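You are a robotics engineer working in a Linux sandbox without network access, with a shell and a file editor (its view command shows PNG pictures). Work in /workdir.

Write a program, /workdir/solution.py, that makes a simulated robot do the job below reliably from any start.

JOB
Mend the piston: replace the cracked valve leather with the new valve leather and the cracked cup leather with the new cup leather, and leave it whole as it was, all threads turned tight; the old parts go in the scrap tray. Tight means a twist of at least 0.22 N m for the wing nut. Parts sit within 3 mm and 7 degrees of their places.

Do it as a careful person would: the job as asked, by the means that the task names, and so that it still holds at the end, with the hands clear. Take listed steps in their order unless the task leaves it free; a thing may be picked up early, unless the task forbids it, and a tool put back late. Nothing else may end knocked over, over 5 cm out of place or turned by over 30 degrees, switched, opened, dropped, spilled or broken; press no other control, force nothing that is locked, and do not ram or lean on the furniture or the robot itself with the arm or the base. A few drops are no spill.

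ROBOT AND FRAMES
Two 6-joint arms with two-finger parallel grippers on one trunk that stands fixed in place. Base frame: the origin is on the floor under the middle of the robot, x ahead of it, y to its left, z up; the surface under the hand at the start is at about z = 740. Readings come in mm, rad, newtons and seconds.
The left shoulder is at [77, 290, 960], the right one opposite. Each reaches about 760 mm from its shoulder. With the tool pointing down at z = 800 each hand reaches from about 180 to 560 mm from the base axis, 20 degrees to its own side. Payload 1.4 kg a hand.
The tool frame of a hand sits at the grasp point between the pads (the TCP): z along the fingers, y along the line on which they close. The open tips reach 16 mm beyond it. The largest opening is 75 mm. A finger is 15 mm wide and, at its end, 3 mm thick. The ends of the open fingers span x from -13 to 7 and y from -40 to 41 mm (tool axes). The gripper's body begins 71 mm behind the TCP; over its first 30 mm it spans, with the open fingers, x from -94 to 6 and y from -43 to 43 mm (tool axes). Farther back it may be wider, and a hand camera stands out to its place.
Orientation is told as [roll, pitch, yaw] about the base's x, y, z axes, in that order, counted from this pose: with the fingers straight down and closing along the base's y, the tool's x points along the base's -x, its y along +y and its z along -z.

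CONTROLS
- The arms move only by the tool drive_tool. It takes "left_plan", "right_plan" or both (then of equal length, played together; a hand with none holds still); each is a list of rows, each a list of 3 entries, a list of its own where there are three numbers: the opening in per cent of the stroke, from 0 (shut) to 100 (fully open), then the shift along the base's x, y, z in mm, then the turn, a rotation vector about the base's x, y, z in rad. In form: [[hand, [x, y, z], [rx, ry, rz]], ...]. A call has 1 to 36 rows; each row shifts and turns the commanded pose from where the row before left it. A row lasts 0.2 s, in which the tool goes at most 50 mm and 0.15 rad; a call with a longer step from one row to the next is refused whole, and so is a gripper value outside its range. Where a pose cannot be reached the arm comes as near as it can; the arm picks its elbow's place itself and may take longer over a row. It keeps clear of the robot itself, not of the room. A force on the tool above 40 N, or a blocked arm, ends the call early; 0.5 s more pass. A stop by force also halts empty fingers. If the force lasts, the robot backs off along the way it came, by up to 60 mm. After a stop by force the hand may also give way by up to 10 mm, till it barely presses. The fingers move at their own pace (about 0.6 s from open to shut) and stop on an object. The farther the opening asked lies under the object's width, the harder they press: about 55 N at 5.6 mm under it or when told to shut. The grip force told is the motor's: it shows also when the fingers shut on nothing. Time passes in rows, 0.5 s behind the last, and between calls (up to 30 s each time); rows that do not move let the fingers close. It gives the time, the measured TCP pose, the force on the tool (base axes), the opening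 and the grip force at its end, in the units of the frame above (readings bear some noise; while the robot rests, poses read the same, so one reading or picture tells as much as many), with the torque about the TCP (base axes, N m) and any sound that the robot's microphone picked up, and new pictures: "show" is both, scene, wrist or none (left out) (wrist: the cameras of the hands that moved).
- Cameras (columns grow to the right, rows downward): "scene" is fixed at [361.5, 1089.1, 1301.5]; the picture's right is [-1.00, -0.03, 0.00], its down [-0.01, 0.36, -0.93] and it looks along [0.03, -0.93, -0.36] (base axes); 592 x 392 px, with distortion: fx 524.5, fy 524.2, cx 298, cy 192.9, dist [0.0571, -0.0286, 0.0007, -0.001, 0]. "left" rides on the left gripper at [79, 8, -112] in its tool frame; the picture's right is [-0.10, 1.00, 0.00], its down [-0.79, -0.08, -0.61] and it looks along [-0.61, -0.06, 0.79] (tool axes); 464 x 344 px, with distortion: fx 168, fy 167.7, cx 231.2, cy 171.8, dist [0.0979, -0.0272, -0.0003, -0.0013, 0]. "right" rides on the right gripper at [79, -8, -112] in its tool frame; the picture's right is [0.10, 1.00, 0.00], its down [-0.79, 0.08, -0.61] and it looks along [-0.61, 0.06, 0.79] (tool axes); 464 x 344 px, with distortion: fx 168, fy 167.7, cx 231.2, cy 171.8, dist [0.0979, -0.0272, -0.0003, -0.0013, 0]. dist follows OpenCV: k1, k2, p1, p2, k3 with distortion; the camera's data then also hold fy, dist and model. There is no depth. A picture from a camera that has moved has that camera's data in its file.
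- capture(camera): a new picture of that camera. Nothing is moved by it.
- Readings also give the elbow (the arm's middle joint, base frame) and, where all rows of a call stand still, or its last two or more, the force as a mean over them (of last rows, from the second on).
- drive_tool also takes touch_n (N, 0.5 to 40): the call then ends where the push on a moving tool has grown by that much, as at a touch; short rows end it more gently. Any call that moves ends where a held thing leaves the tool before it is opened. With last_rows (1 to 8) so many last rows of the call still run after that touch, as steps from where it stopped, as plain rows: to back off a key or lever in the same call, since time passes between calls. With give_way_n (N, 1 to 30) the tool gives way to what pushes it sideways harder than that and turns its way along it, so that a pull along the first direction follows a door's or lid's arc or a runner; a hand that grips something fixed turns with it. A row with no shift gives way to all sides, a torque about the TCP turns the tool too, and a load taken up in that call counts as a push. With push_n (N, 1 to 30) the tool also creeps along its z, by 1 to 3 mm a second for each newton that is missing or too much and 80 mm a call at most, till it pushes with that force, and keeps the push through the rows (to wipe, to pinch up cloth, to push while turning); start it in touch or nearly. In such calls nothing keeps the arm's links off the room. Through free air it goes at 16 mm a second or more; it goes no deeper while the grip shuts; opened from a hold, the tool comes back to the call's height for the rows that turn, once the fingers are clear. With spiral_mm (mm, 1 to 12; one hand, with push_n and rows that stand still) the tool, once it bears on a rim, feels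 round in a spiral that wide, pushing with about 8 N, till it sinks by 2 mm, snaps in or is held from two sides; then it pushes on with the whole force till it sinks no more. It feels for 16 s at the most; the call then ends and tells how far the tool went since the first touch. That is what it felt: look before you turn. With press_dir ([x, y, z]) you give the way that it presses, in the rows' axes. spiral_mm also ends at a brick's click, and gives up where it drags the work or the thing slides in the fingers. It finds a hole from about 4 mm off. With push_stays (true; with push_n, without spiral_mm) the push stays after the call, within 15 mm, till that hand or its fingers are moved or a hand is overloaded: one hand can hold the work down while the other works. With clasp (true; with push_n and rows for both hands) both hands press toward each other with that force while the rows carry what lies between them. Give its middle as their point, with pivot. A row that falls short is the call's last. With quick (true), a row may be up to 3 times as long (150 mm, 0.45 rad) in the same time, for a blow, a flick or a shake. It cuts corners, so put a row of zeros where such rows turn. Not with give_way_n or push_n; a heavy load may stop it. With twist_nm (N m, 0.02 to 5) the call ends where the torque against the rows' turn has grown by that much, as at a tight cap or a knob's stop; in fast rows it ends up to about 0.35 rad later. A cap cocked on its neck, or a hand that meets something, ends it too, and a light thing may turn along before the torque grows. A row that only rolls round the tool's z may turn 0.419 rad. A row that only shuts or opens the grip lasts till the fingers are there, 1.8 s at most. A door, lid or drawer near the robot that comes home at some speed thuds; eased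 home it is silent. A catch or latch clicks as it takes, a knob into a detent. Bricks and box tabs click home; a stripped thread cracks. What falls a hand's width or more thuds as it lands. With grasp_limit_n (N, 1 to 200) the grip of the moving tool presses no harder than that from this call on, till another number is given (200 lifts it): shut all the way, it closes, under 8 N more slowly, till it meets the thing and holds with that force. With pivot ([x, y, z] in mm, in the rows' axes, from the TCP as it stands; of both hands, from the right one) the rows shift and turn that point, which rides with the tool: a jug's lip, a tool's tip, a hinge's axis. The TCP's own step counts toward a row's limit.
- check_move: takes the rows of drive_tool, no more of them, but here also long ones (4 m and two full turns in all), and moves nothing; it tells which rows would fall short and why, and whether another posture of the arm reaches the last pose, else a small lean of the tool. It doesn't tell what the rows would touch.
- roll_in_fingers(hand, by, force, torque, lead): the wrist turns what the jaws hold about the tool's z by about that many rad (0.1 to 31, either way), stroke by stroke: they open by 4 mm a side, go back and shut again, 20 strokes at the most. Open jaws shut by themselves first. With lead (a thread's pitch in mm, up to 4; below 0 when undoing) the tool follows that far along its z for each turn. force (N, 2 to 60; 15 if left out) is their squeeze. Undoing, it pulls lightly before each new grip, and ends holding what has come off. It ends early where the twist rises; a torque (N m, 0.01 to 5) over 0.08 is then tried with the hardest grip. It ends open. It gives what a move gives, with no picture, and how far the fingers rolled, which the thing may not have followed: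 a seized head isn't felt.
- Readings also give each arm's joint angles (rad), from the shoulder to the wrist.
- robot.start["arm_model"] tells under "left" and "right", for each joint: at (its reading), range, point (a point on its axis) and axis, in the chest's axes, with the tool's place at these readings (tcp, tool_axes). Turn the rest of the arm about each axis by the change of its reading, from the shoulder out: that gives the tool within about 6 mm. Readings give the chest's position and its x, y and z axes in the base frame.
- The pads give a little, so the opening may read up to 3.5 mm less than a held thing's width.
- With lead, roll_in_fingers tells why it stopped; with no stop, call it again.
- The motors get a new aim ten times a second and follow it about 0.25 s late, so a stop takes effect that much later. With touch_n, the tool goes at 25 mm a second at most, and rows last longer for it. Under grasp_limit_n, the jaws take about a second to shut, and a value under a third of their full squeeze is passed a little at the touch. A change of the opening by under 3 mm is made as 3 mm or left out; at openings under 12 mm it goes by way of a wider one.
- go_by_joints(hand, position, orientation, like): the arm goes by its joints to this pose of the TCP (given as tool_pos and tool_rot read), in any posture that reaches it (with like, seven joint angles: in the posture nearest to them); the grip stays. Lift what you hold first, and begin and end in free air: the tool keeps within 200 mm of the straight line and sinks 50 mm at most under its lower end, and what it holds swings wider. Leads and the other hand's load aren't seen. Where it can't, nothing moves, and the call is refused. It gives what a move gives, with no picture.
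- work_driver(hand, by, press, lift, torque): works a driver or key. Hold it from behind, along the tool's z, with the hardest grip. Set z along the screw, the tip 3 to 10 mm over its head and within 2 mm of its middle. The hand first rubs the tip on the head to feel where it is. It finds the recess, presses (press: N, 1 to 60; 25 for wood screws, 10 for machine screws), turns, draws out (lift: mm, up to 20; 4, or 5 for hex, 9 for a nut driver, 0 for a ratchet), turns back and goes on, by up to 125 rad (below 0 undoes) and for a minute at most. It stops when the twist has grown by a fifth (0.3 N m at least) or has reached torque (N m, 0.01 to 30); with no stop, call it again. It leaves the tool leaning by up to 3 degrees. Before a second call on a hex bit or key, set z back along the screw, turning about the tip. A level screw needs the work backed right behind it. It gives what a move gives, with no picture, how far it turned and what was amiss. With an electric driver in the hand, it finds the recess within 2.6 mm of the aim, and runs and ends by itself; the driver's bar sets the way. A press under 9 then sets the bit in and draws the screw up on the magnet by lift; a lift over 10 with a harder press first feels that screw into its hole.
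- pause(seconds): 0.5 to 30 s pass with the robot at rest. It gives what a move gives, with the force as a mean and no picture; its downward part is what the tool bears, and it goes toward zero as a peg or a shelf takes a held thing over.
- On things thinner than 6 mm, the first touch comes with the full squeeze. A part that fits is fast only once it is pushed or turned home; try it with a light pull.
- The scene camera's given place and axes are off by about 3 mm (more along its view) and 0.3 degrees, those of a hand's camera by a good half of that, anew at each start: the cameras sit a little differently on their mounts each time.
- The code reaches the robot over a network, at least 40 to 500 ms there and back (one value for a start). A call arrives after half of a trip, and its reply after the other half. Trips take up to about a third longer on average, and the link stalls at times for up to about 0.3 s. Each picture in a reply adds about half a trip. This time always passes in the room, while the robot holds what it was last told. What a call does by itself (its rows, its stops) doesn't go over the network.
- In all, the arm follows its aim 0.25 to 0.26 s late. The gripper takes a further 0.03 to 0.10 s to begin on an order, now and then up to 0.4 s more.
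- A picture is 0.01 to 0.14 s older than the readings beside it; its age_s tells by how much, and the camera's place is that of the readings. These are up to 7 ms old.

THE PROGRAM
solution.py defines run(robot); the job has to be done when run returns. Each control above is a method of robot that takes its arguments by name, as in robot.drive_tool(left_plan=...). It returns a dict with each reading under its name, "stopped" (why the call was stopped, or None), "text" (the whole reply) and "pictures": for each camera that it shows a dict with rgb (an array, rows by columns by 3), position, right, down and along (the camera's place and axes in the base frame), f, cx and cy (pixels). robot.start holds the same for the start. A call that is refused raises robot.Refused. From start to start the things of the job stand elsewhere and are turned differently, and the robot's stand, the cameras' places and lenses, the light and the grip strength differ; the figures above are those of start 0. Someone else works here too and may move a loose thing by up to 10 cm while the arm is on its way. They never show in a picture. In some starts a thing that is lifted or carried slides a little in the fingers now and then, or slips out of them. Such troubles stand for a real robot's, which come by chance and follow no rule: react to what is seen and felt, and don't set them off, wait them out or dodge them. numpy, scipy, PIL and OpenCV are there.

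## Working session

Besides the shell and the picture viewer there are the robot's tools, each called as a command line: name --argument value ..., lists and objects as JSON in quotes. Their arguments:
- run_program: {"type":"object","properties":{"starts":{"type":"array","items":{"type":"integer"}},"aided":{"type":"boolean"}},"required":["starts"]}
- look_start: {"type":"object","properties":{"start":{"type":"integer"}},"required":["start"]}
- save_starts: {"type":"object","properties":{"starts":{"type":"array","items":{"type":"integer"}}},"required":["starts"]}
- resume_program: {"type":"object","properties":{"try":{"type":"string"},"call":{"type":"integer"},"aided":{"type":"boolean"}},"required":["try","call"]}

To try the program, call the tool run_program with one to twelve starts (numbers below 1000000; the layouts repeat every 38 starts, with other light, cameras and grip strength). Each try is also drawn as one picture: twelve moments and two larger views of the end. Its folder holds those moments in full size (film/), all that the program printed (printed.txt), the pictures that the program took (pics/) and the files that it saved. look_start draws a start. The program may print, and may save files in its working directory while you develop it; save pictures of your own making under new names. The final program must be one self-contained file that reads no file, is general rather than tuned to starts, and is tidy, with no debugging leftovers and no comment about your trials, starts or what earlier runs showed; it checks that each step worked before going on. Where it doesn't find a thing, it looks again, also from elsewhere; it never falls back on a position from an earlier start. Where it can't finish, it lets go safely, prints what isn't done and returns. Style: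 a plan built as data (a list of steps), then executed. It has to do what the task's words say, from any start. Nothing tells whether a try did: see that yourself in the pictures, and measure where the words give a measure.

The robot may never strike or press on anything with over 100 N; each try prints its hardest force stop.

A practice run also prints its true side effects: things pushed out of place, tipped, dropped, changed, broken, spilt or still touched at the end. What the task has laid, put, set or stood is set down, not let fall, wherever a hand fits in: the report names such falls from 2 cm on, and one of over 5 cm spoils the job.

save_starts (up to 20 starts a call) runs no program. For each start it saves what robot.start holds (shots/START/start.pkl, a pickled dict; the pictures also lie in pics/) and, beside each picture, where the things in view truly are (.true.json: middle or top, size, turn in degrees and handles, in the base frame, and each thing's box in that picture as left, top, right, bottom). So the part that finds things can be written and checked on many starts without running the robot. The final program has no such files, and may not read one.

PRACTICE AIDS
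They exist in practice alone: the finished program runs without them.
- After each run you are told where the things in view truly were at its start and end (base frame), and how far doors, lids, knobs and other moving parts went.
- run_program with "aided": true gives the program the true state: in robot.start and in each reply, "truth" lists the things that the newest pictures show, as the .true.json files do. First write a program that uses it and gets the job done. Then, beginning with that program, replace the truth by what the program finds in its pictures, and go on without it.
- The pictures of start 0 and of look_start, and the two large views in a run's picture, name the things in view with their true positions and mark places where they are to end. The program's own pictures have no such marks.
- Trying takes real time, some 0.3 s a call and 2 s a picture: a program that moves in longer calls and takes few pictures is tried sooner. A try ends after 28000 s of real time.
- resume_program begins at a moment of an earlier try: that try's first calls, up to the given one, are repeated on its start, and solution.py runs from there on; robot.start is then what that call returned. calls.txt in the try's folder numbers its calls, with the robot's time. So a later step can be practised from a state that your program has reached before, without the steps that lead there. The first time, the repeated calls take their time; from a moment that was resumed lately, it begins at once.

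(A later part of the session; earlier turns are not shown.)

```bash
cd /workdir; cat src/a_*.py src/b_*.py
```

```text
"""Mends the pump piston: takes it apart, scraps the cracked leathers and builds it up with the new ones.

The arms' readings are millimetres and degrees off, so the hand cameras locate the hands: outlines of known
things are fitted to the edges in each picture, and a Kalman filter learns each arm's error from these fits.
Lengths are in mm, angles in rad, forces in N.
"""
from dataclasses import dataclass
from functools import cache

import cv2
import numpy as np
from scipy.spatial.transform import Rotation


class Trouble(Exception):
    """A step cannot be finished."""


# ---------------------------------------------------------------- geometry

UP = np.array([0., 0., 1.])
FINGERS_DOWN = np.diag([-1., 1., -1.])
YAWS = np.arange(24) * np.pi / 12
norm = np.linalg.norm


def unit(v):
    return v / (norm(v, axis=-1, keepdims=True) + 1e-12)


def turn(vector):
    return Rotation.from_rotvec(vector).as_matrix()


def turn_vector(matrix):
    return Rotation.from_matrix(matrix).as_rotvec()


def wrap(angle, period=2 * np.pi):
    return (angle + period / 2) % period - period / 2


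def grip_axes(yaw, pitch):
    """Tool axes with the fingers closing level and pointing down, their tips swung by pitch towards yaw."""
    return turn(yaw * UP) @ turn([0, -pitch, 0]) @ FINGERS_DOWN


class Pose:
    """A place p and axes R. pose @ other chains poses, pose(points) moves points, pose + v shifts it."""

    def __init__(self, p, R=None):
        self.p = np.array(p, float)
        self.R = np.eye(3) if R is None else R

    def __call__(self, points):
        return np.asarray(points, float) @ self.R.T + self.p

    def __matmul__(self, other):
        return Pose(self(other.p), self.R @ other.R)

    def __add__(self, shift):
        return Pose(self.p + shift, self.R)

    def inverse(self):
        return Pose(-self.p @ self.R, self.R.T)

    def nudged(self, twist):
        return Pose(self.p + twist[:3], turn(twist[3:]) @ self.R)

    def twist_to(self, other):
        return np.r_[other.p - self.p, turn_vector(other.R @ self.R.T)]

    def swung(self, pivot, vector):
        """This pose turned by a rotation vector about a point."""
        rotation = turn(vector)
        return Pose(pivot + rotation @ (self.p - pivot), rotation @ self.R)

    @property
    def yaw(self):
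        return np.arctan2(-self.R[0, 1], self.R[1, 1])

    @property
    def tilt(self):
        return np.arccos(np.clip(self.R[2, 2], -1, 1))


class Kinematics:
    """Forward and inverse kinematics of one arm, from robot.start["arm_model"]."""
    JOINTS = [0, 1, 3, 4, 5, 6]

    def __init__(self, model, chest):
        self.at = np.array(model["at"])[self.JOINTS]
        self.low, self.high = np.array(model["range"])[self.JOINTS].T
        self.points = np.array(model["point"])[self.JOINTS] + chest
        self.axes = unit(np.array(model["axis"])[self.JOINTS])
        self.skews = np.array([np.cross(np.eye(3), axis) for axis in self.axes])
        self.tool = Pose(np.array(model["tcp"]) + chest, turn(turn_vector(np.array(model["tool_axes"]).T)))
        wrist = self.points[5] + self.axes[5] * ((self.points[4] - self.points[5]) @ self.axes[5])
        self.wrist = self.tool.inverse()(wrist)
        self.lengths = norm(np.diff([*self.points[1:4], wrist], axis=0), axis=1)
        self.rest = self.posture(self.tool)[0]
        self.senses = np.sign(self.posture(self.forward(self.at + .01)[0])[0] - self.rest)

    def forward(self, angles):
        """The tool's pose and Jacobian."""
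        link, axes, points = Pose([0, 0, 0]), [], []
        for angle, point, axis, skew in zip(angles - self.at, self.points, self.axes, self.skews):
            axes.append(link.R @ axis)
            points.append(link(point))
            rotation = np.eye(3) + np.sin(angle) * skew + (1 - np.cos(angle)) * skew @ skew
            link = link @ Pose(point - rotation @ point, rotation)
        tool = link @ self.tool
        return tool, np.c_[np.cross(axes, tool.p - np.array(points)), axes].T

    def posture(self, pose):
        """Joint angles, but for their zeros and senses, and by how much the arm could stretch farther."""
        wrist = pose(self.wrist)
        bearing = self.bearing(wrist)
        nod, lean, roll = Rotation.from_matrix(turn(-bearing * UP) @ pose.R @ FINGERS_DOWN).as_euler("YXZ")
        upper, fore, hand = self.lengths
        out = norm((wrist - self.points[0])[:2]) - norm((self.points[1] - self.points[0])[:2]) + hand * np.sin(nod)
        up = wrist[2] - self.points[1, 2] + hand * np.cos(nod)
        elbow = np.arccos(np.clip((out ** 2 + up ** 2 - upper ** 2 - fore ** 2) / (2 * upper * fore), -1, 1))
        shoulder = np.arctan2(out, up) - np.arctan2(fore * np.sin(elbow), upper + fore * np.cos(elbow))
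        angles = np.array([bearing, shoulder, elbow, nod - shoulder - elbow, lean, roll])
        return angles, upper + fore - np.hypot(out, up)

    def inverse(self, pose):
        """The joint angles for a pose, and roughly how many mm are left to the limits of reach."""
        angles, stretch = self.posture(pose)
        angles = self.at + self.senses * wrap(angles - self.rest)
        return angles, min(stretch, 200 * np.minimum(angles - self.low, self.high - angles).min())

    def nearest(self, pose):
        """Joint angles well inside their ranges that come near to a pose."""
        angles = self.inverse(pose)[0]
        angles[2] = max(angles[2], self.at[2] - self.rest[2] + .25)
        return np.clip(angles, self.low + .03, self.high - .03)

    def bearing(self, point):
        """The direction in which the arm reaches out to a point."""
        x, y = point[:2] - self.points[0, :2]
        return np.arctan2(y, x)


# ---------------------------------------------------------------- edges in pictures

# How a thing differs from what lies beside it: weights on log brightness, log red/green and log green/blue.
# Brass and leather look different in glare and in shade, so either of two contrasts counts.
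GREEN, RED, RUDDY = (-.15, -1., -.2), (0., .6, -.4), (-.3, 1.5, 0.)
STEEL, PALE, DARK = (.5, .3, 0.), (.3, -1.5, .5), (-.5, 0., -.3)
SHADED, ANY = (-.5, 0., 0.), (0., 0., 0.)
BRASS = (0., .3, .5), (.2, -.1, .4)
TAN = (.15, -.4, .9), (.15, 1.3, 0.)
GREY = (-.1, -.3, -.6), (-.15, .3, -.6)
# The share of an outline that lies on edges where a known thing is still there, and where a thing is newly found.
SEEN, SURE = .3, .45


class Edges:
    """Samples of an outline: point, tangent, outward direction and contrast; a view adds where they show."""

    def __init__(self, **columns):
        self.__dict__.update(columns)

    @classmethod
    def along(cls, points, tangents, outward, contrast):
        points, tangents, outward = np.broadcast_arrays(*(np.asarray(c, float) for c in (points, tangents, outward)))
        return cls(point=points, tangent=tangents, outward=outward, contrast=np.resize(contrast, (len(points), 2, 3)))

    @classmethod
    def join(cls, pieces):
        return cls(**{name: np.concatenate([vars(piece)[name] for piece in pieces]) for name in vars(pieces[0])})

    def __getitem__(self, which):
        return Edges(**{name: column[which] for name, column in vars(self).items()})

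    def __len__(self):
        return len(self.point)


def ring(radius, z, contrast, count=32, centre=(0, 0)):
    angles = np.arange(count) * 2 * np.pi / count
    outward = np.c_[np.cos(angles), np.sin(angles), np.zeros(count)]
    return Edges.along(np.r_[centre, z] + radius * outward, np.cross(UP, outward), outward, contrast)


def frame(half_x, half_y, z, contrast, corner=4, count=20):
    sides = []
    for outward in np.array([(1, 0, 0), (0, 1, 0), (-1, 0, 0), (0, -1, 0)]):
        tangent = np.cross(UP, outward)
        distance, half = (half_x, half_y) if outward[0] else (half_y, half_x)
        points = z * UP + distance * outward + np.linspace(corner - half, half - corner, count)[:, None] * tangent
        sides.append(Edges.along(points, tangent, outward, contrast))
    return Edges.join(sides)


def facing(edges, eye):
    return ((eye - edges.point) * edges.outward).sum(1) > 0


def silhouette(foot, top, eye):
    """The outline of an upright solid: the foot of the walls that face the eye, the top of the others."""
    return Edges.join([foot[facing(foot, eye)], top[~facing(top, eye)]])


def turned(*profile):
    """The corners of a solid of revolution, given by (radius, z) pairs."""
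    return np.concatenate([ring(radius, z, ANY, 36).point for radius, z in profile])


def hull_outline(solids, eye, contrast):
    """The outline of joined convex solids, each given by its corners."""
    sight = unit(solids[0].mean(0) - eye)
    screen = np.linalg.svd(sight[None])[2][1:].T
    pieces = []
    for corners in solids:
        rays = corners - eye
        hull = cv2.convexHull(np.float32(rays @ screen / (rays @ sight)[:, None]), returnPoints=False)[:, 0]
        loop = corners[np.r_[hull, hull[0]]]
        steps = np.diff(loop, axis=0)
        lengths = np.r_[0, np.cumsum(norm(steps @ screen, axis=1))]
        stations = np.arange(1.5, lengths[-1], 3.)
        points = np.stack([np.interp(stations, lengths, column) for column in loop.T], -1)
        tangents = unit(steps[np.searchsorted(lengths, stations) - 1])
        outward = unit(np.cross(tangents, points - eye))
        outward *= np.sign(outward[0] @ (points[0] - corners.mean(0)))
        pieces.append(Edges.along(points, tangents, outward, contrast))
    edges = Edges.join(pieces)
    return edges[np.all([((edges.point - eye) @ piece.outward.T).max(1) > -.1 for piece in pieces], 0)]


def behind_drums(points, eye, drums):
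    """Which points are hidden from the eye by upright cylinders (x, y, radius, foot, top)."""
    x, y, radius, foot, top = np.reshape(drums, (-1, 5)).T[..., None]
    rays = eye - points
    first, last = np.sort(np.clip((np.array([foot, top]) - points[:, 2]) / (rays[:, 2] + 1e-9), 0, 1), 0)
    offset, heading = points[:, 0] - x + 1j * (points[:, 1] - y), rays[:, 0] + 1j * rays[:, 1] + 1e-9
    nearest = np.clip(-(offset / heading).real, first, last)
    return ((abs(offset + nearest * heading) < radius) & (last > 0)).any(0)


def tones(rgb):
    red, green, blue = np.moveaxis(np.log(rgb + 8), -1, 0)
    return np.stack([(red + green) / 2, red - green, green - blue], -1)


def finger_outline(opening):
    """The fingers' edges as the hand camera sees them, in the tool frame."""
    back_z, front_z = np.arange(14., -40, -4), np.arange(10., -33, -6)
    thickness = np.interp(-back_z, [-14, -10, 14, 18, 38], [1.8, 2.6, 5.5, 6.55, 13.3])
    pad = np.interp(-front_z, [-10, 2, 32], [-.45, -.7, .15])
    pieces = []
    for side in (-1, 1):
        back = np.c_[7 + .065 * (16 - back_z), side * (opening / 2 + thickness), back_z]
        front = np.c_[-3 - .75 * (16 - front_z), side * (opening / 2 + pad), front_z]
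        pieces += [Edges.along(back, unit(np.gradient(back, axis=0)), (0, side, 0), DARK),
                   Edges.along(front, unit(np.gradient(front, axis=0)), (0, -side, 0), DARK),
                   Edges.along([(5.7, side * (opening / 2 + 1.3), 16)] * 3, (0, 1, 0), (1, 0, 0), DARK)]
    return Edges.join(pieces)


class View:
    """A hand camera's picture. eye is the camera's pose, as well as it is known."""
    FINGER_HULL = np.array([(7, 0, 16), (7, 2, 16), (-3, 0, 16), (12, 20, -48), (12, 28, -64), (-60, 0, -60)])

    def __init__(self, picture, mount, opening):
        self.rgb = np.asarray(picture["rgb"], np.float32)
        self.focal = np.array([picture["f"], picture.get("fy", picture["f"])])
        self.centre = np.array([picture["cx"], picture["cy"]])
        self.distortion = picture.get("dist", np.zeros(5))
        self.eye = mount
        self.agreements = {}
        hand = np.zeros(self.rgb.shape[:2], np.uint8)
        solids = [(self.FINGER_HULL + (0, opening / 2, 0)) * (1, side, 1) for side in (-1, 1)]
        solids.append([(12, y, z) for y in (-66, 66) for z in (-60, -120)])
        for solid in solids:
            cv2.fillConvexPoly(hand, cv2.convexHull(self.project(solid).round().astype(np.int32)), 1)
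        hand[[0, -1]] = hand[:, [0, -1]] = 1
        self.room = cv2.distanceTransform(1 - hand, cv2.DIST_L2, 3)

    def project(self, points):
        x, y, depth = np.moveaxis((np.asarray(points) - self.eye.p) @ self.eye.R, -1, 0)
        x, y = x / np.maximum(depth, 1e-3), y / np.maximum(depth, 1e-3)
        k1, k2, p1, p2, k3 = self.distortion
        r2 = np.minimum(x * x + y * y, 3.5)
        gain = 1 + r2 * (k1 + r2 * (k2 + r2 * k3)) + np.clip(2 * (p1 * y + p2 * x), -.1, .1)
        return np.stack([x * gain + p2 * r2, y * gain + p1 * r2], -1) * self.focal + self.centre

    @staticmethod
    def sample(image, pixels):
        pixels = np.clip(pixels, -9, 9999).astype(np.float32)
        return cv2.remap(image, pixels[..., 0], pixels[..., 1], cv2.INTER_LINEAR, borderMode=cv2.BORDER_REPLICATE)

    def place(self, edges, pose, margin=3.):
        """The samples of a thing at this pose that lie in the picture, clear of the hand, with pixels and normals."""
        edges = edges[:]
        edges.pixel = self.project(pose(edges.point))
        tangent = unit(self.project(pose(edges.point + .1 * edges.tangent)) - edges.pixel)
        outward = self.project(pose(edges.point + .1 * edges.outward)) - edges.pixel
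        edges.normal = tangent[:, ::-1] * (-1, 1)
        edges.normal[(edges.normal * outward).sum(1) < 0] *= -1
        return edges[self.sample(self.room, edges.pixel[None])[0] >= margin] if len(edges) else edges

    def scan(self, edges, reach):
        """Along each sample's normal in half pixels: offsets, strength of an edge of its kind there, colours."""
        offsets = np.arange(-reach - 3, reach + 3.1, .5)
        line = edges.pixel[:, None] + offsets[:, None] * edges.normal[:, None]
        aside = (edges.normal[:, ::-1] * (-1, 1))[:, None]
        colours = sum(self.sample(self.rgb, line + k * aside) for k in (-1, 0, 1)) / 3
        inside, outside = tones(colours[:, 3:-9]), tones(colours[:, 9:-3])
        steps = inside - outside
        strength = np.where(edges.contrast.any((1, 2))[:, None], (steps @ edges.contrast.swapaxes(1, 2)).max(-1),
                            norm(steps * (.6, 1.5, 1.), axis=-1))
        against_green = steps[..., 1] * np.clip(-6 * outside[..., 1] - .3, 0, 1)
        red_for_yellow = (inside[..., 1] - inside[..., 2] > .3) & (edges.contrast[:, :1, 2] > 0)
        return offsets[6:-6], np.maximum(strength, .7 * against_green) * ~red_for_yellow, colours

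    def match(self, edges, reach):
        """Notes for each placed sample the edge found within reach, and how clear it is (0 to 1)."""
        offsets, strength, colours = self.scan(edges, reach)
        rows = np.arange(len(edges))
        best = (strength * np.exp(-.5 * (offsets / reach) ** 2)).argmax(1)
        near = colours[rows[:, None], best[:, None] + np.arange(13)]
        level = (near * (near[:, 1:4].mean(1) - near[:, 9:12].mean(1))[:, None]).sum(-1)
        slope = level[:, :-3] - level[:, 3:]
        peak = slope[:, 1:-1].argmax(1) + 1
        before, at, after = (slope[rows, peak + k] for k in (-1, 0, 1))
        fine = peak - 4.5 + np.clip(.5 * (before - after) / (before - 2 * at + after - 1e-6), -1, 1)
        edges.found = edges.pixel + (offsets[best] + fine / 2)[:, None] * edges.normal
        edges.clarity = np.clip((strength[rows, best] - .03) / .12, 0, 1)
        return edges

    def misfit(self, edges, pose):
        """The matched samples' distances from their edges in pixels, and how a twist of the thing changes them."""
        points = pose(edges.point)
        probes = points + .01 * np.r_[np.zeros((1, 3)), np.eye(3)][:, None]
        distance = ((self.project(probes) - edges.found) * edges.normal).sum(-1)
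        slope = (distance[1:] - distance[0]).T / .01
        return distance[0], np.c_[slope, np.cross(points - pose.p, slope)]

    def agreement(self, edges, pose):
        """The share of the matched samples that lie on a clear edge."""
        return float(np.mean(edges.clarity * np.exp(-.5 * (self.misfit(edges, pose)[0] / .8) ** 2)))

    def best_swing(self, edges, span):
        """The turn of the camera, of up to span pixels, that lays the placed samples on edges best."""
        offsets, strength, _ = self.scan(edges, 2 * span)
        x, y = ((edges.pixel - self.centre) / self.focal).T
        flow = np.array([[x * y, 1 + y * y], [-1 - x * x, -x * y], [y, -x]])
        steps = np.linspace(-span, span, 2 * int(min(span, 14)) + 1)
        swings = np.stack(np.meshgrid(steps, steps, np.linspace(-span, span, 9)), -1).reshape(-1, 3)
        index = (swings @ (flow * edges.normal.T).sum(1) - offsets[0]) * 2
        index = np.clip(index.round().astype(int), 0, len(offsets) - 1)
        score = np.clip(strength, 0, .25)[np.arange(len(edges)), index].mean(1)
        return self.eye.R @ swings[(score - .004 * norm(swings, axis=1) / span).argmax()] / self.focal[0]

    def candidates(self, outline, yaws, blur, count, contrast=0):
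        """Poses on the table at which a flat outline lies on edges of its kind, the likeliest first."""
        cell = max(blur / 2, 1.5)
        xs, ys = np.arange(*WORK_AREA[0], cell), np.arange(*WORK_AREA[1], cell)
        grid = np.stack(np.broadcast_arrays(xs[:, None], ys, TABLE + outline.point[0, 2]), -1)
        pixels = self.project(grid)
        tone = (tones(self.sample(self.rgb, pixels)) @ outline.contrast[0, contrast]).astype(np.float32)
        seen = self.sample(self.room, pixels) > 3
        slopes = [cv2.GaussianBlur(slope * seen, (0, 0), blur / cell) for slope in np.gradient(tone)]
        scale = np.hypot(*slopes) + .05 * cell / blur
        half = int(norm(outline.point[:, :2], axis=1).max() / cell) + 1
        scores = []
        for yaw in yaws:
            cells = (outline.point @ turn(yaw * UP).T / cell).round().astype(int) + half
            kernel = np.zeros((2 * half + 1, 2 * half + 1, 3), np.float32)
            np.add.at(kernel, (cells[:, 0], cells[:, 1]), -outline.outward @ turn(yaw * UP).T)
            scores.append(sum(cv2.filter2D(slopes[k] / scale, -1, kernel[..., k], borderType=cv2.BORDER_CONSTANT)
                              for k in (0, 1)))
        score, which = np.max(scores, 0), np.argmax(scores, 0)
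        poses = []
        for _ in range(count):
            i, j = np.unravel_index(score.argmax(), score.shape)
            poses.append(Pose([xs[i], ys[j], TABLE], turn(yaws[which[i, j]] * UP)))
            cv2.circle(score, (int(j), int(i)), int(15 / cell), -1e9, -1)
        return poses


@dataclass
class Fit:
    """A fitted pose, and for each picture that shows it the agreement and the number of samples."""
    pose: Pose
    shown: dict

    @property
    def count(self):
        return sum(count for _, count in self.shown.values())

    @property
    def agreement(self):
        return sum(agreement * count for agreement, count in self.shown.values()) / max(self.count, 40)

    @property
    def evidence(self):
        """How many more samples lie on edges than would by chance."""
        return (self.agreement - SEEN) * max(self.count, 40)


def fit_outline(views, outline, guess, leeway, reaches=(6, 4, 2.5, 2), margin=3.):
    """Finds the pose near the guess at which outline(pose, eye) fits the pictures best.

    leeway tells how far the guess may be off: three shifts and three turns.
    """
    pose, stiffness = guess, np.diag(1. / np.square(leeway))
    for reach in reaches:
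        seen = {view: view.place(outline(pose, view.eye.p), pose, margin) for view in views}
        seen = {view: view.match(edges, reach) for view, edges in seen.items() if len(edges) >= 10}
        if not seen:
            break
        clarity = np.concatenate([edges.clarity for edges in seen.values()])
        for tolerance in (.5, .25):
            distance, jacobian = map(np.concatenate, zip(*(view.misfit(edges, pose) for view, edges in seen.items())))
            weighted = jacobian.T * 4 * clarity / (1 + (distance / (tolerance * reach)) ** 2)
            pose = pose.nudged(-np.linalg.solve(weighted @ jacobian + stiffness,
                                                weighted @ distance + stiffness @ guess.twist_to(pose)))
    return Fit(pose, {view: (view.agreement(edges, pose), len(edges)) for view, edges in seen.items()})


def best(fits, count=None):
    """The fit with the most evidence, or a list of so many."""
    ranked = sorted(fits, key=lambda fit: -fit.evidence)
    return ranked[:count] if count else next(iter(ranked), Fit(None, {}))
```

```bash
cd /workdir; cat src/c_*.py src/d_*.py
```

```text
# ---------------------------------------------------------------- the things of the job

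TABLE = 740.
WORK_AREA = (170., 760.), (-480., 520.)
ROD_TOP, THREAD_PITCH = 71., 1.5
PEGS = [(x, y) for x in (-42, 42) for y in (-85, 0, 85)]


class Thing:
    """Something on the table. Its pose is that of the middle of its underside; sure tells whether it holds.

    Its bulk is made of DRUMS (x, y, radius, foot, top) and SLABS (x, y, half length, half width, top).
    """
    DRUMS = SLABS = ()
    pose = None
    sure = False

    def cylinders(self):
        """Its round pieces in the base frame: (x, y, radius, foot, top)."""
        return [(*self.pose([x, y, 0])[:2], radius, TABLE + foot, TABLE + top) for x, y, radius, foot, top in self.DRUMS]

    def blocks(self):
        """Its bulk seen from above, in the base frame: (x, y, top, yaw, half length, half width, radius)."""
        return ([(x, y, top, 0, 0, 0, radius) for x, y, radius, _, top in self.cylinders()]
                + [(*self.pose([x, y, top]), self.pose.yaw, *halves, 0) for x, y, *halves, top in self.SLABS])


class Stand(Thing):
    name, plan_view, blur = "piston's stand", frame(36, 50, 4, GREEN), 7.
    FOOT, TOP = frame(35.8, 49.8, .6, GREEN), frame(35.8, 49.8, 4, GREEN)
    DRUMS, SLABS = [(0, 0, 23, 0, 24), (0, 0, 15, 24, 29), (0, 0, 5, 30, ROD_TOP + 3)], [(0, 0, 36, 50, 5)]
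    SCREWS = [ring(4.3, 5.6, STEEL, 10, (x, y)) for x in (-26, 26) for y in (-40, 40)]

    def outline(self, eye):
        edges = Edges.join([silhouette(self.FOOT, self.TOP, eye)] + self.SCREWS)
        return edges[~behind_drums(edges.point, eye, [(0, 0, 22, 8, 30), (0, 0, 30, 36, 60)])]


class Tray(Thing):
    name, plan_view, blur = "scrap tray", frame(66, 88, 14, RED, 14), 9.
    FOOT, TOP = frame(58.8, 84.2, 3, RED, 14), frame(58.8, 84.2, 28, RED, 14)
    FLOOR = 4.
    SLABS = [(0, 0, 60, 85, FLOOR), (56.5, 0, 3.5, 85, 28), (-56.5, 0, 3.5, 85, 28),
             (0, 81.5, 60, 3.5, 28), (0, -81.5, 60, 3.5, 28)]

    def outline(self, eye):
        return silhouette(self.FOOT, self.TOP, eye)

    def holds(self, part):
        return bool(np.all(abs(self.pose.inverse()(part.middle)) < (45, 70, 26)))


class Board(Thing):
    name, plan_view, blur = "peg board", frame(84, 126, 6, RUDDY), 5.
    FOOT, TOP = frame(82, 125, 1, RUDDY, count=28), frame(82, 125, 10, RUDDY, count=28)
    DRUMS, SLABS = [(x, y, *size) for x, y in PEGS for size in ((13, 10, 30), (4, 31, 38))], [(0, 0, 82, 125, 10)]
    PEG_ENDS = [Edges.join([ring(13, z, PALE, 14, peg) for peg in PEGS]) for z in (10, 30)]

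    def outline(self, eye):
        edges = silhouette(self.FOOT, self.TOP, eye)
        edges = edges[~behind_drums(edges.point, eye, np.add(self.DRUMS, (0, 0, 3, 0, 0)))]
        pegs = silhouette(*self.PEG_ENDS, eye)
        return Edges.join([edges, pegs[unit(eye - pegs.point)[:, 2] > .45]])


def attitudes(tilts, yaws):
    return [turn(yaw * UP) @ turn([tilt, 0, 0]) for tilt in tilts for yaw in yaws]


@dataclass
class Grip:
    """Where the fingers take a part: its width there, that place's height on it, and how far they reach below."""
    width: float
    height: float
    depth: float


class Part(Thing):
    """A round part of the piston, with layer parts under it. Its hole begins bore above its underside.

    Put on the rod, its underside comes to rest at loose_level; in its final place it is at level.
    """
    bore = home_yaw = squash = 0.
    UPRIGHT, TUMBLED = attitudes([0], [0]), attitudes([np.pi], [0]) + attitudes((.6, np.pi / 2), YAWS[::2])
    SIDED, STABLE_TILTS = True, (0, np.pi / 2, np.pi)

    def __init__(self, name, contrast):
        self.name, self.contrast = name, contrast
        self.corners = np.concatenate(self.SOLIDS)
        self.radius, self.height = norm(self.corners[:, :2], axis=1).max(), self.corners[:, 2].max()
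        self.plan_view = ring(self.radius, self.height / 2, contrast)

    @property
    def middle(self):
        return self.pose(self.height / 2 * UP)

    def resting(self, place, axes):
        """Its pose with these axes when it rests on a level surface, its middle over the place."""
        middle = axes[:, 2] * (self.height / 2, self.height / 2, 0)
        return Pose(place - middle - (self.corners @ axes[2]).min() * UP, axes)

    def settled(self, pose, terrain):
        """The poses near this one in which it rests on a level surface by itself."""
        hinge, middle = unit(np.cross(UP, pose.R[:, 2])), pose(self.height / 2 * UP)
        floor = np.median(terrain.height(middle + ring(9, 0, ANY, 9).point, 0))
        return [self.resting(np.r_[middle[:2], floor], turn(hinge * (tilt - pose.tilt)) @ pose.R)
                for tilt in self.STABLE_TILTS if abs(tilt - pose.tilt) < .3]

    def perched(self):
        """Poses, in the stand's frame, in which it hangs askew on the rod's end."""
        return [Pose(ROD_TOP * UP, turn(yaw * UP)) @ Pose([6, 0, -3], turn([0, .5, 0])) @ Pose(-self.bore * UP, axes)
                for yaw in YAWS[::3] for axes in self.UPRIGHT[::2]]

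    def solids(self, eye):
        return self.SOLIDS

    def outline(self, eye):
        marks = self.TOP_MARKS if eye[2] > self.height else self.UNDER_MARKS
        return Edges.join([hull_outline(self.solids(eye), eye, self.contrast)] + marks)

    def cylinders(self):
        heights = self.pose(self.corners)[:, 2]
        return [(*self.middle[:2], self.radius, heights.min(), heights.max())]

    def grips(self):
        """The ways to take it as it lies: a grip and the hand's yaw."""
        lean = np.arctan2(self.pose.R[1, 2], self.pose.R[0, 2]) if np.sin(self.pose.tilt) > .3 else 0
        return [(self.GRIP, lean + yaw) for yaw in YAWS]


class ValveLeather(Part):
    layer, level, loose_level, squeeze = 0, 30., 30., 25.
    TUMBLED, SIDED, STABLE_TILTS = attitudes([.7], YAWS[::2]), False, [0]
    SOLIDS = [turned((24, 0), (24, 4))]
    TOP_MARKS, UNDER_MARKS = [ring(5.4, 4, ANY, 10)], [ring(5.4, 0, ANY, 10)]
    GRIP = Grip(48, 2, 6)


class CupLeather(Part):
    layer, level, loose_level, squeeze, bore = 2, 41.5, 41.5, 14., 10.5
    SOLIDS = [turned((28.5, 0), (28.5, 11.5), (27.6, 13.6), (25.5, 14.5))]
    TOP_MARKS, UNDER_MARKS = [ring(5.4, 14.5, ANY, 14)], [ring(5.4, 10.5, ANY, 10), ring(24.8, 0, ANY, 16)]
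    GRIP = Grip(57, 8, 5)

    def solids(self, eye):
        """The fingers press its skirt in, across the hand camera's line of sight."""
        across = unit(np.cross(UP, eye))
        dent = self.corners @ across * self.squash / self.GRIP.width * (1 - self.corners[:, 2] / self.height)
        return [self.corners - np.outer(dent, across)]


class Seat(Part):
    layer, level, loose_level, squeeze = 1, 34., 34., 40.
    SOLIDS = [turned((24.5, .3), (24.5, 16), (23, 18))]
    TOP_MARKS = [ring(21, 18, SHADED, 30), ring(8.5, 18, STEEL, 14), ring(5.3, 18, SHADED, 10)]
    UNDER_MARKS = [ring(5.3, 0, SHADED, 14)]
    GRIP = Grip(49, 9, 4.5)


class WingNut(Part):
    layer, level, loose_level, squeeze = 3, 56., 65., 200.
    UPRIGHT, TUMBLED = attitudes([0], YAWS[:12]), attitudes((.9, 2.29), YAWS)
    STABLE_TILTS = 0, 2.29
    WING = np.array([(x, y, z) for x, z in ((8, 3), (19.6, 6.5), (24, 15), (22, 24), (17.7, 22.6), (8, 14))
                     for y in (-2.3, 2.3)])
    SOLIDS = [turned((21.1, 0), (21.1, 3)), turned((8.9, 3), (8.9, 12.7)), WING, WING * (-1, 1, 1)]
    TOP_MARKS, UNDER_MARKS = [ring(8.9, 12.7, ANY, 14), ring(5.5, 12.7, SHADED, 12)], [ring(5.5, 0, SHADED, 14)]
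    GRIP, HUB = Grip(42, 1.5, 5), Grip(17.5, 11.5, 2.8)

    def outline(self, eye):
        wings = hull_outline(self.SOLIDS[2:], eye, ANY)
        return Edges.join([super().outline(eye), wings[(abs(wings.point[:, 0]) > 10) & (eye[2] > self.height)]])

    def grips(self):
        wings = np.arctan2(self.pose.R[1, 0], self.pose.R[0, 0])
        by_hub = [(self.HUB, wings), (self.HUB, wings + np.pi)] if self.pose.tilt < .9 else []
        return by_hub + (super().grips() if self.pose.tilt > .25 else [])


class Terrain:
    """The heights of things on the table."""

    def __init__(self, things):
        self.blocks = np.array([(0, 0, TABLE, 0, 0, 0, 1e4)] + [block for thing in things for block in thing.blocks()])
        self.screens = np.reshape([drum for thing in things for drum in thing.cylinders()], (-1, 5)) + (0, 0, 1.5, 0, -.5)

    def height(self, points, margin):
        """The top of the highest thing within margin of each point."""
        x, y, top, yaw, half_length, half_width, radius = self.blocks.T
        offset = (points[..., :1] - x + 1j * (points[..., 1:2] - y)) * np.exp(-1j * yaw)
        gap = np.hypot(np.maximum(abs(offset.real) - half_length, 0), np.maximum(abs(offset.imag) - half_width, 0))
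        return np.where(gap <= radius + margin, top, 0).max(-1)

    def headroom(self, points, margin):
        return (points[..., 2] - self.height(points, margin)).min()


# ---------------------------------------------------------------- where the hands and things are

class Scene:
    """The things' poses, with a Kalman filter over both arms' errors and the places of stand, tray and board.

    An arm's error is made of joint offsets, a turn and a shift of the tool, a shift of the arm's foot, and a
    passing twist (play and sag) that fades as the arm moves on.
    """
    ARM_DOUBT = np.r_[[.008] * 6, [.06] * 3, [1.5] * 3, [2., 2., 5.], [1.2] * 3, [.005] * 3]
    ARM = {"left": np.arange(21), "right": np.arange(21, 42)}
    UNKNOWN_PLACE = np.array([60., 60., .3])
    SNUG, LOOSE = [4., 4., .2, .003, .003, .15], [4., 4., 4., .2, .2, .2]
    THREADED, SLID = [.1, .1, .5, .005, .005, .15], [.03, .03, 4., .001, .001, .15]

    def __init__(self, parts):
        self.parts = parts
        self.on_rod = {}
        self.in_hand = None
        self.stand, self.tray, self.board = self.landmarks = Stand(), Tray(), Board()
        self.slot = {mark: 42 + 3 * k + np.arange(3) for k, mark in enumerate(self.landmarks)}
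        self.state = np.zeros(51)
        self.cov = np.diag(np.r_[self.ARM_DOUBT, self.ARM_DOUBT, np.tile(self.UNKNOWN_PLACE, 3)] ** 2)

    @staticmethod
    def error_model(arm, angles):
        tool, jacobian = arm.kinematics.forward(angles)
        zero = np.zeros((3, 3))
        return np.c_[jacobian, np.r_[zero, tool.R], np.r_[tool.R, zero], np.eye(6)[:, :3], np.eye(6)]

    def error(self, arm, angles):
        """The twist from the tool's read pose to its true one."""
        return self.error_model(arm, angles) @ self.state[self.ARM[arm.side]]

    def fade(self, arm, travel):
        """Forgets the passing part of an arm's error after its joints have moved by so much."""
        passing, kept = self.ARM[arm.side][-6:], .95 * np.exp(-travel / .5)
        self.state[passing] *= kept
        self.cov[passing] *= kept
        self.cov[:, passing] *= kept
        self.cov[passing, passing] += (1 - kept ** 2) * self.ARM_DOUBT[-6:] ** 2

    def put(self, mark, pose):
        """Starts a landmark anew at a rough pose."""
        slot = self.slot[mark]
        self.state[slot] = np.r_[pose.p[:2], pose.yaw]
        self.cov[slot] = self.cov[:, slot] = 0
        self.cov[slot, slot] = self.UNKNOWN_PLACE ** 2
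        mark.pose = Pose([*pose.p[:2], TABLE], turn(pose.yaw * UP))

    def mount(self, part, level, yaw=0.):
        """Notes that a part is on the rod."""
        self.on_rod[part] = Pose(level * UP, turn(yaw * UP))
        part.pose, part.sure = self.stand.pose and self.stand.pose @ self.on_rod[part], True

    def others(self, *things):
        return [thing for thing in (*self.landmarks, *self.parts) if thing.pose and thing not in things]

    def terrain(self, without=None):
        return Terrain(self.others(without, self.in_hand))

    def outline(self, thing):
        """A function of a thing's pose and an eye's place that gives its edges, less those that others hide."""
        screens = Terrain([] if thing is self.in_hand else self.others(thing)).screens

        def visible(pose, eye):
            edges = thing.outline(pose.inverse()(eye))
            return edges[~behind_drums(pose(edges.point), eye, screens)]

        return visible

    def locate(self, arm, view):
        """Learns from the landmarks in a picture just taken; sets view.eye and notes which of them are there."""
        own, model = self.ARM[arm.side], self.error_model(arm, arm.angles)
        marks = [mark for mark in self.landmarks if mark.pose]

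        def adopt(state):
            view.eye = arm.reading.nudged(model @ state[own]) @ arm.mount
            for mark in self.landmarks:
                x, y, yaw = state[self.slot[mark]]
                mark.pose = mark.pose and Pose([x, y, TABLE], turn(yaw * UP))
            for part, place in self.on_rod.items():
                part.pose = self.stand.pose and self.stand.pose @ place
            if self.in_hand:
                self.in_hand.pose = view.eye @ arm.mount.inverse() @ arm.hold

        def placed():
            samples = {mark: view.place(self.outline(mark)(mark.pose, view.eye.p), mark.pose) for mark in marks}
            return {mark: edges for mark, edges in samples.items() if len(edges) >= 12}

        for mark in (self.tray, self.board):
            self.cov[self.slot[mark], self.slot[mark]] += np.square([.3, .3, .002])
        prior = np.linalg.inv(self.cov)
        while True:
            state, information = self.state.copy(), prior
            adopt(state)
            seen = placed()
            if not seen:
                return
            doubt = np.sqrt(np.diag(model @ self.cov[np.ix_(own, own)] @ model.T)[3:].max())
            swing = view.best_swing(Edges.join(list(seen.values())), round(min(5 + 400 * doubt, 28)))
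            view.eye = view.eye.nudged(np.r_[0, 0, 0, swing])
            for reach in (6, 4, 3, 2) if doubt > .02 else (4, 2.5, 2):
                seen = {mark: view.match(edges, reach) for mark, edges in placed().items()}
                for tolerance in (1., .4, .2):
                    adopt(state)
                    tool = (view.eye @ arm.mount.inverse()).p
                    information, pull = prior.copy(), prior @ (state - self.state)
                    for mark, edges in seen.items():
                        distance, slope = view.misfit(edges, mark.pose)
                        jacobian = np.zeros((len(edges), len(state)))
                        jacobian[:, self.slot[mark]] = slope[:, [0, 1, 5]]
                        slope[:, 3:] += np.cross(mark.pose.p - tool, slope[:, :3])
                        jacobian[:, own] = -slope @ model
                        stray = ((edges.pixel - edges.found) * edges.normal).sum(1) if tolerance == 1 else distance
                        weights = (4 if mark is self.stand else 1) / (1 + (stray / (tolerance * reach)) ** 2)
                        weighted = jacobian.T * weights * edges.clarity
                        information += weighted @ jacobian
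                        pull += weighted @ distance
                    state = state - np.linalg.solve(information, pull)
                adopt(state)
            agreements = {mark: view.agreement(edges, mark.pose) for mark, edges in seen.items()}
            view.agreements.update(agreements)
            worst = min(seen, key=agreements.get, default=None)
            if worst is None or agreements[worst] >= SEEN:
                self.state, self.cov = state, np.linalg.inv(information)
                for mark, edges in seen.items():
                    mark.sure |= agreements[mark] > SURE and len(edges) > 35
                return
            marks.remove(worst)
            worst.sure &= len(seen[worst]) < 50

    def discover(self, mark, view):
        """Searches the whole picture for a landmark; tells whether it was found."""
        fit = best(fit_outline([view], self.outline(mark), guess, [20, 20, 20, .06, .06, .2], (9, 6, 4, 3, 2))
                   for yaws in np.radians(np.arange(-87, 90, 6)).reshape(5, -1)
                   for guess in view.candidates(mark.plan_view, yaws, mark.blur, 2))
        if fit.agreement > SURE:
            self.put(mark, fit.pose)
        return fit.agreement > SURE

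    def review(self, view):
        """Checks the loose parts that the picture should show, and notes the exact places of the near ones."""
        for part in self.parts:
            if part.sure and part not in (*self.on_rod, self.in_hand) and unit(view.eye.p - part.pose.p)[2] > .25:
                fit = fit_outline([view], self.outline(part), part.pose, self.SNUG)
                if fit.count >= 40 and norm(view.eye.p - part.pose.p) < 230:
                    view.agreements[part] = fit.agreement
                    part.sure = fit.agreement > SEEN
                    part.pose = fit.pose if part.sure else part.pose

    def fit_on_rod(self, part, views, level, attitudes):
        return best(fit_outline(views, self.outline(part), self.stand.pose @ Pose(level * UP, axes), self.THREADED)
                    for axes in attitudes)

    def askew_fit(self, part, views):
        """The best fit of a part that hangs askew on the rod's end."""
        outline = self.outline(part)
        rough = [fit_outline(views, outline, self.stand.pose @ perch, self.LOOSE, (7, 4)) for perch in part.perched()]
        fits = [fit_outline(views, outline, fit.pose, self.LOOSE) for fit in best(rough, 4)]
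        return best(fit for fit in fits if fit.pose.tilt > .25)

    def shows_on_rod(self, part, views, least=0.):
        """Notes and tells whether a part sits on the rod as its next layer."""
        views = [view for view in views if norm(view.eye.p - self.stand.pose(part.level * UP)) < 280]
        if len(self.on_rod) == part.layer:
            fit = best(self.fit_on_rod(part, views, level, part.UPRIGHT)
                       for level in np.arange(part.level, part.loose_level + 1, 4.5))
            seen = self.stand.pose.inverse() @ fit.pose
            if (fit.agreement > max(least, SURE) and part.level - 2.2 < seen.p[2] < part.loose_level + 2.2
                    and fit.agreement > self.askew_fit(part, views).agreement):
                self.mount(part, seen.p[2], seen.yaw)
        return part in self.on_rod

    def settled_fit(self, part, views, pose, reaches):
        """The best fit of a part that rests level near this pose."""
        return best(fit_outline(views, self.outline(part), resting, self.SNUG, reaches)
                    for resting in part.settled(pose, self.terrain(part)))

    def verify(self, part, view):
        """Checks that a part rests where it was let go."""
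        if norm((part.middle - self.stand.pose.p)[:2]) < 10:
            self.shows_on_rod(part, [view])
            return
        fit = self.settled_fit(part, [view], part.pose, (6, 4, 2.5, 2))
        if fit.agreement > SURE + .1:
            part.pose, part.sure = fit.pose, True

    def seek(self, part, views):
        """Searches pictures taken from several sides for a part, lying in any way or sitting on the rod."""
        outline, terrain = self.outline(part), self.terrain(part)
        taken = [other.middle for other in self.others(part, *self.landmarks) if other.sure]

        def guesses(view, middle, attitudes):
            ray = middle - view.eye.p
            for axes in attitudes:
                rise = part.resting(np.zeros(3), axes)(part.height / 2 * UP)
                for floor in TABLE + np.array([0., 4., 10., 30.]):
                    place = middle + ray * (floor + rise[2] - middle[2]) / ray[2] - rise
                    leaning = 12 * (.1 < abs(axes[2, 2]) < .99)
                    if terrain.height(place, 0) - 2 - leaning < floor < terrain.height(place, 6) + 2:
                        yield fit_outline([view], outline, part.resting(place, axes), self.SNUG, (6, 3))

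        def settled(fit):
            loose = fit_outline(views, outline, fit.pose, self.LOOSE, (7, 5, 3, 2))
            level = self.settled_fit(part, views, loose.pose, (3, 2))
            return level if level.pose and level.agreement > loose.agreement - .07 else loose

        def winner(fits):
            return best(fit for fit in fits if all(norm(fit.pose(part.height / 2 * UP) - at) > 26 for at in taken))

        sightings = [(view, pose.p + part.height / 2 * UP) for view in views for contrast in (0, 1)
                     for pose in view.candidates(part.plan_view, [0.], 5., 4 - 2 * contrast, contrast)]
        fits = [settled(fit) for sighting in sightings for fit in best(guesses(*sighting, part.UPRIGHT), 2)]
        if winner(fits).agreement < .6 or winner(fits).pose.tilt > .1:
            fits += [settled(fit) for sighting in sightings for fit in best(guesses(*sighting, part.TUMBLED), 3)]
            fits += [fit for fit in [self.askew_fit(part, views)] if fit.pose]
        fit = winner(fits)
        if fit.pose and part.SIDED:
            fit = best([fit, settled(Fit(fit.pose @ Pose(part.height * UP, turn([np.pi, 0, 0])), {}))])
        witnesses = [view for view, (agreement, count) in fit.shown.items() if agreement > SEEN and count >= 30]
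        if not self.shows_on_rod(part, views, fit.agreement - .2) and fit.agreement > SURE and witnesses:
            part.pose = fit.pose
            part.sure = (len(witnesses) > 1 and min(norm(view.eye.p - fit.pose.p) for view in witnesses) < 280
                         and fit.evidence > (18 if fit.pose.tilt < .1 else 35))
        return fit
```

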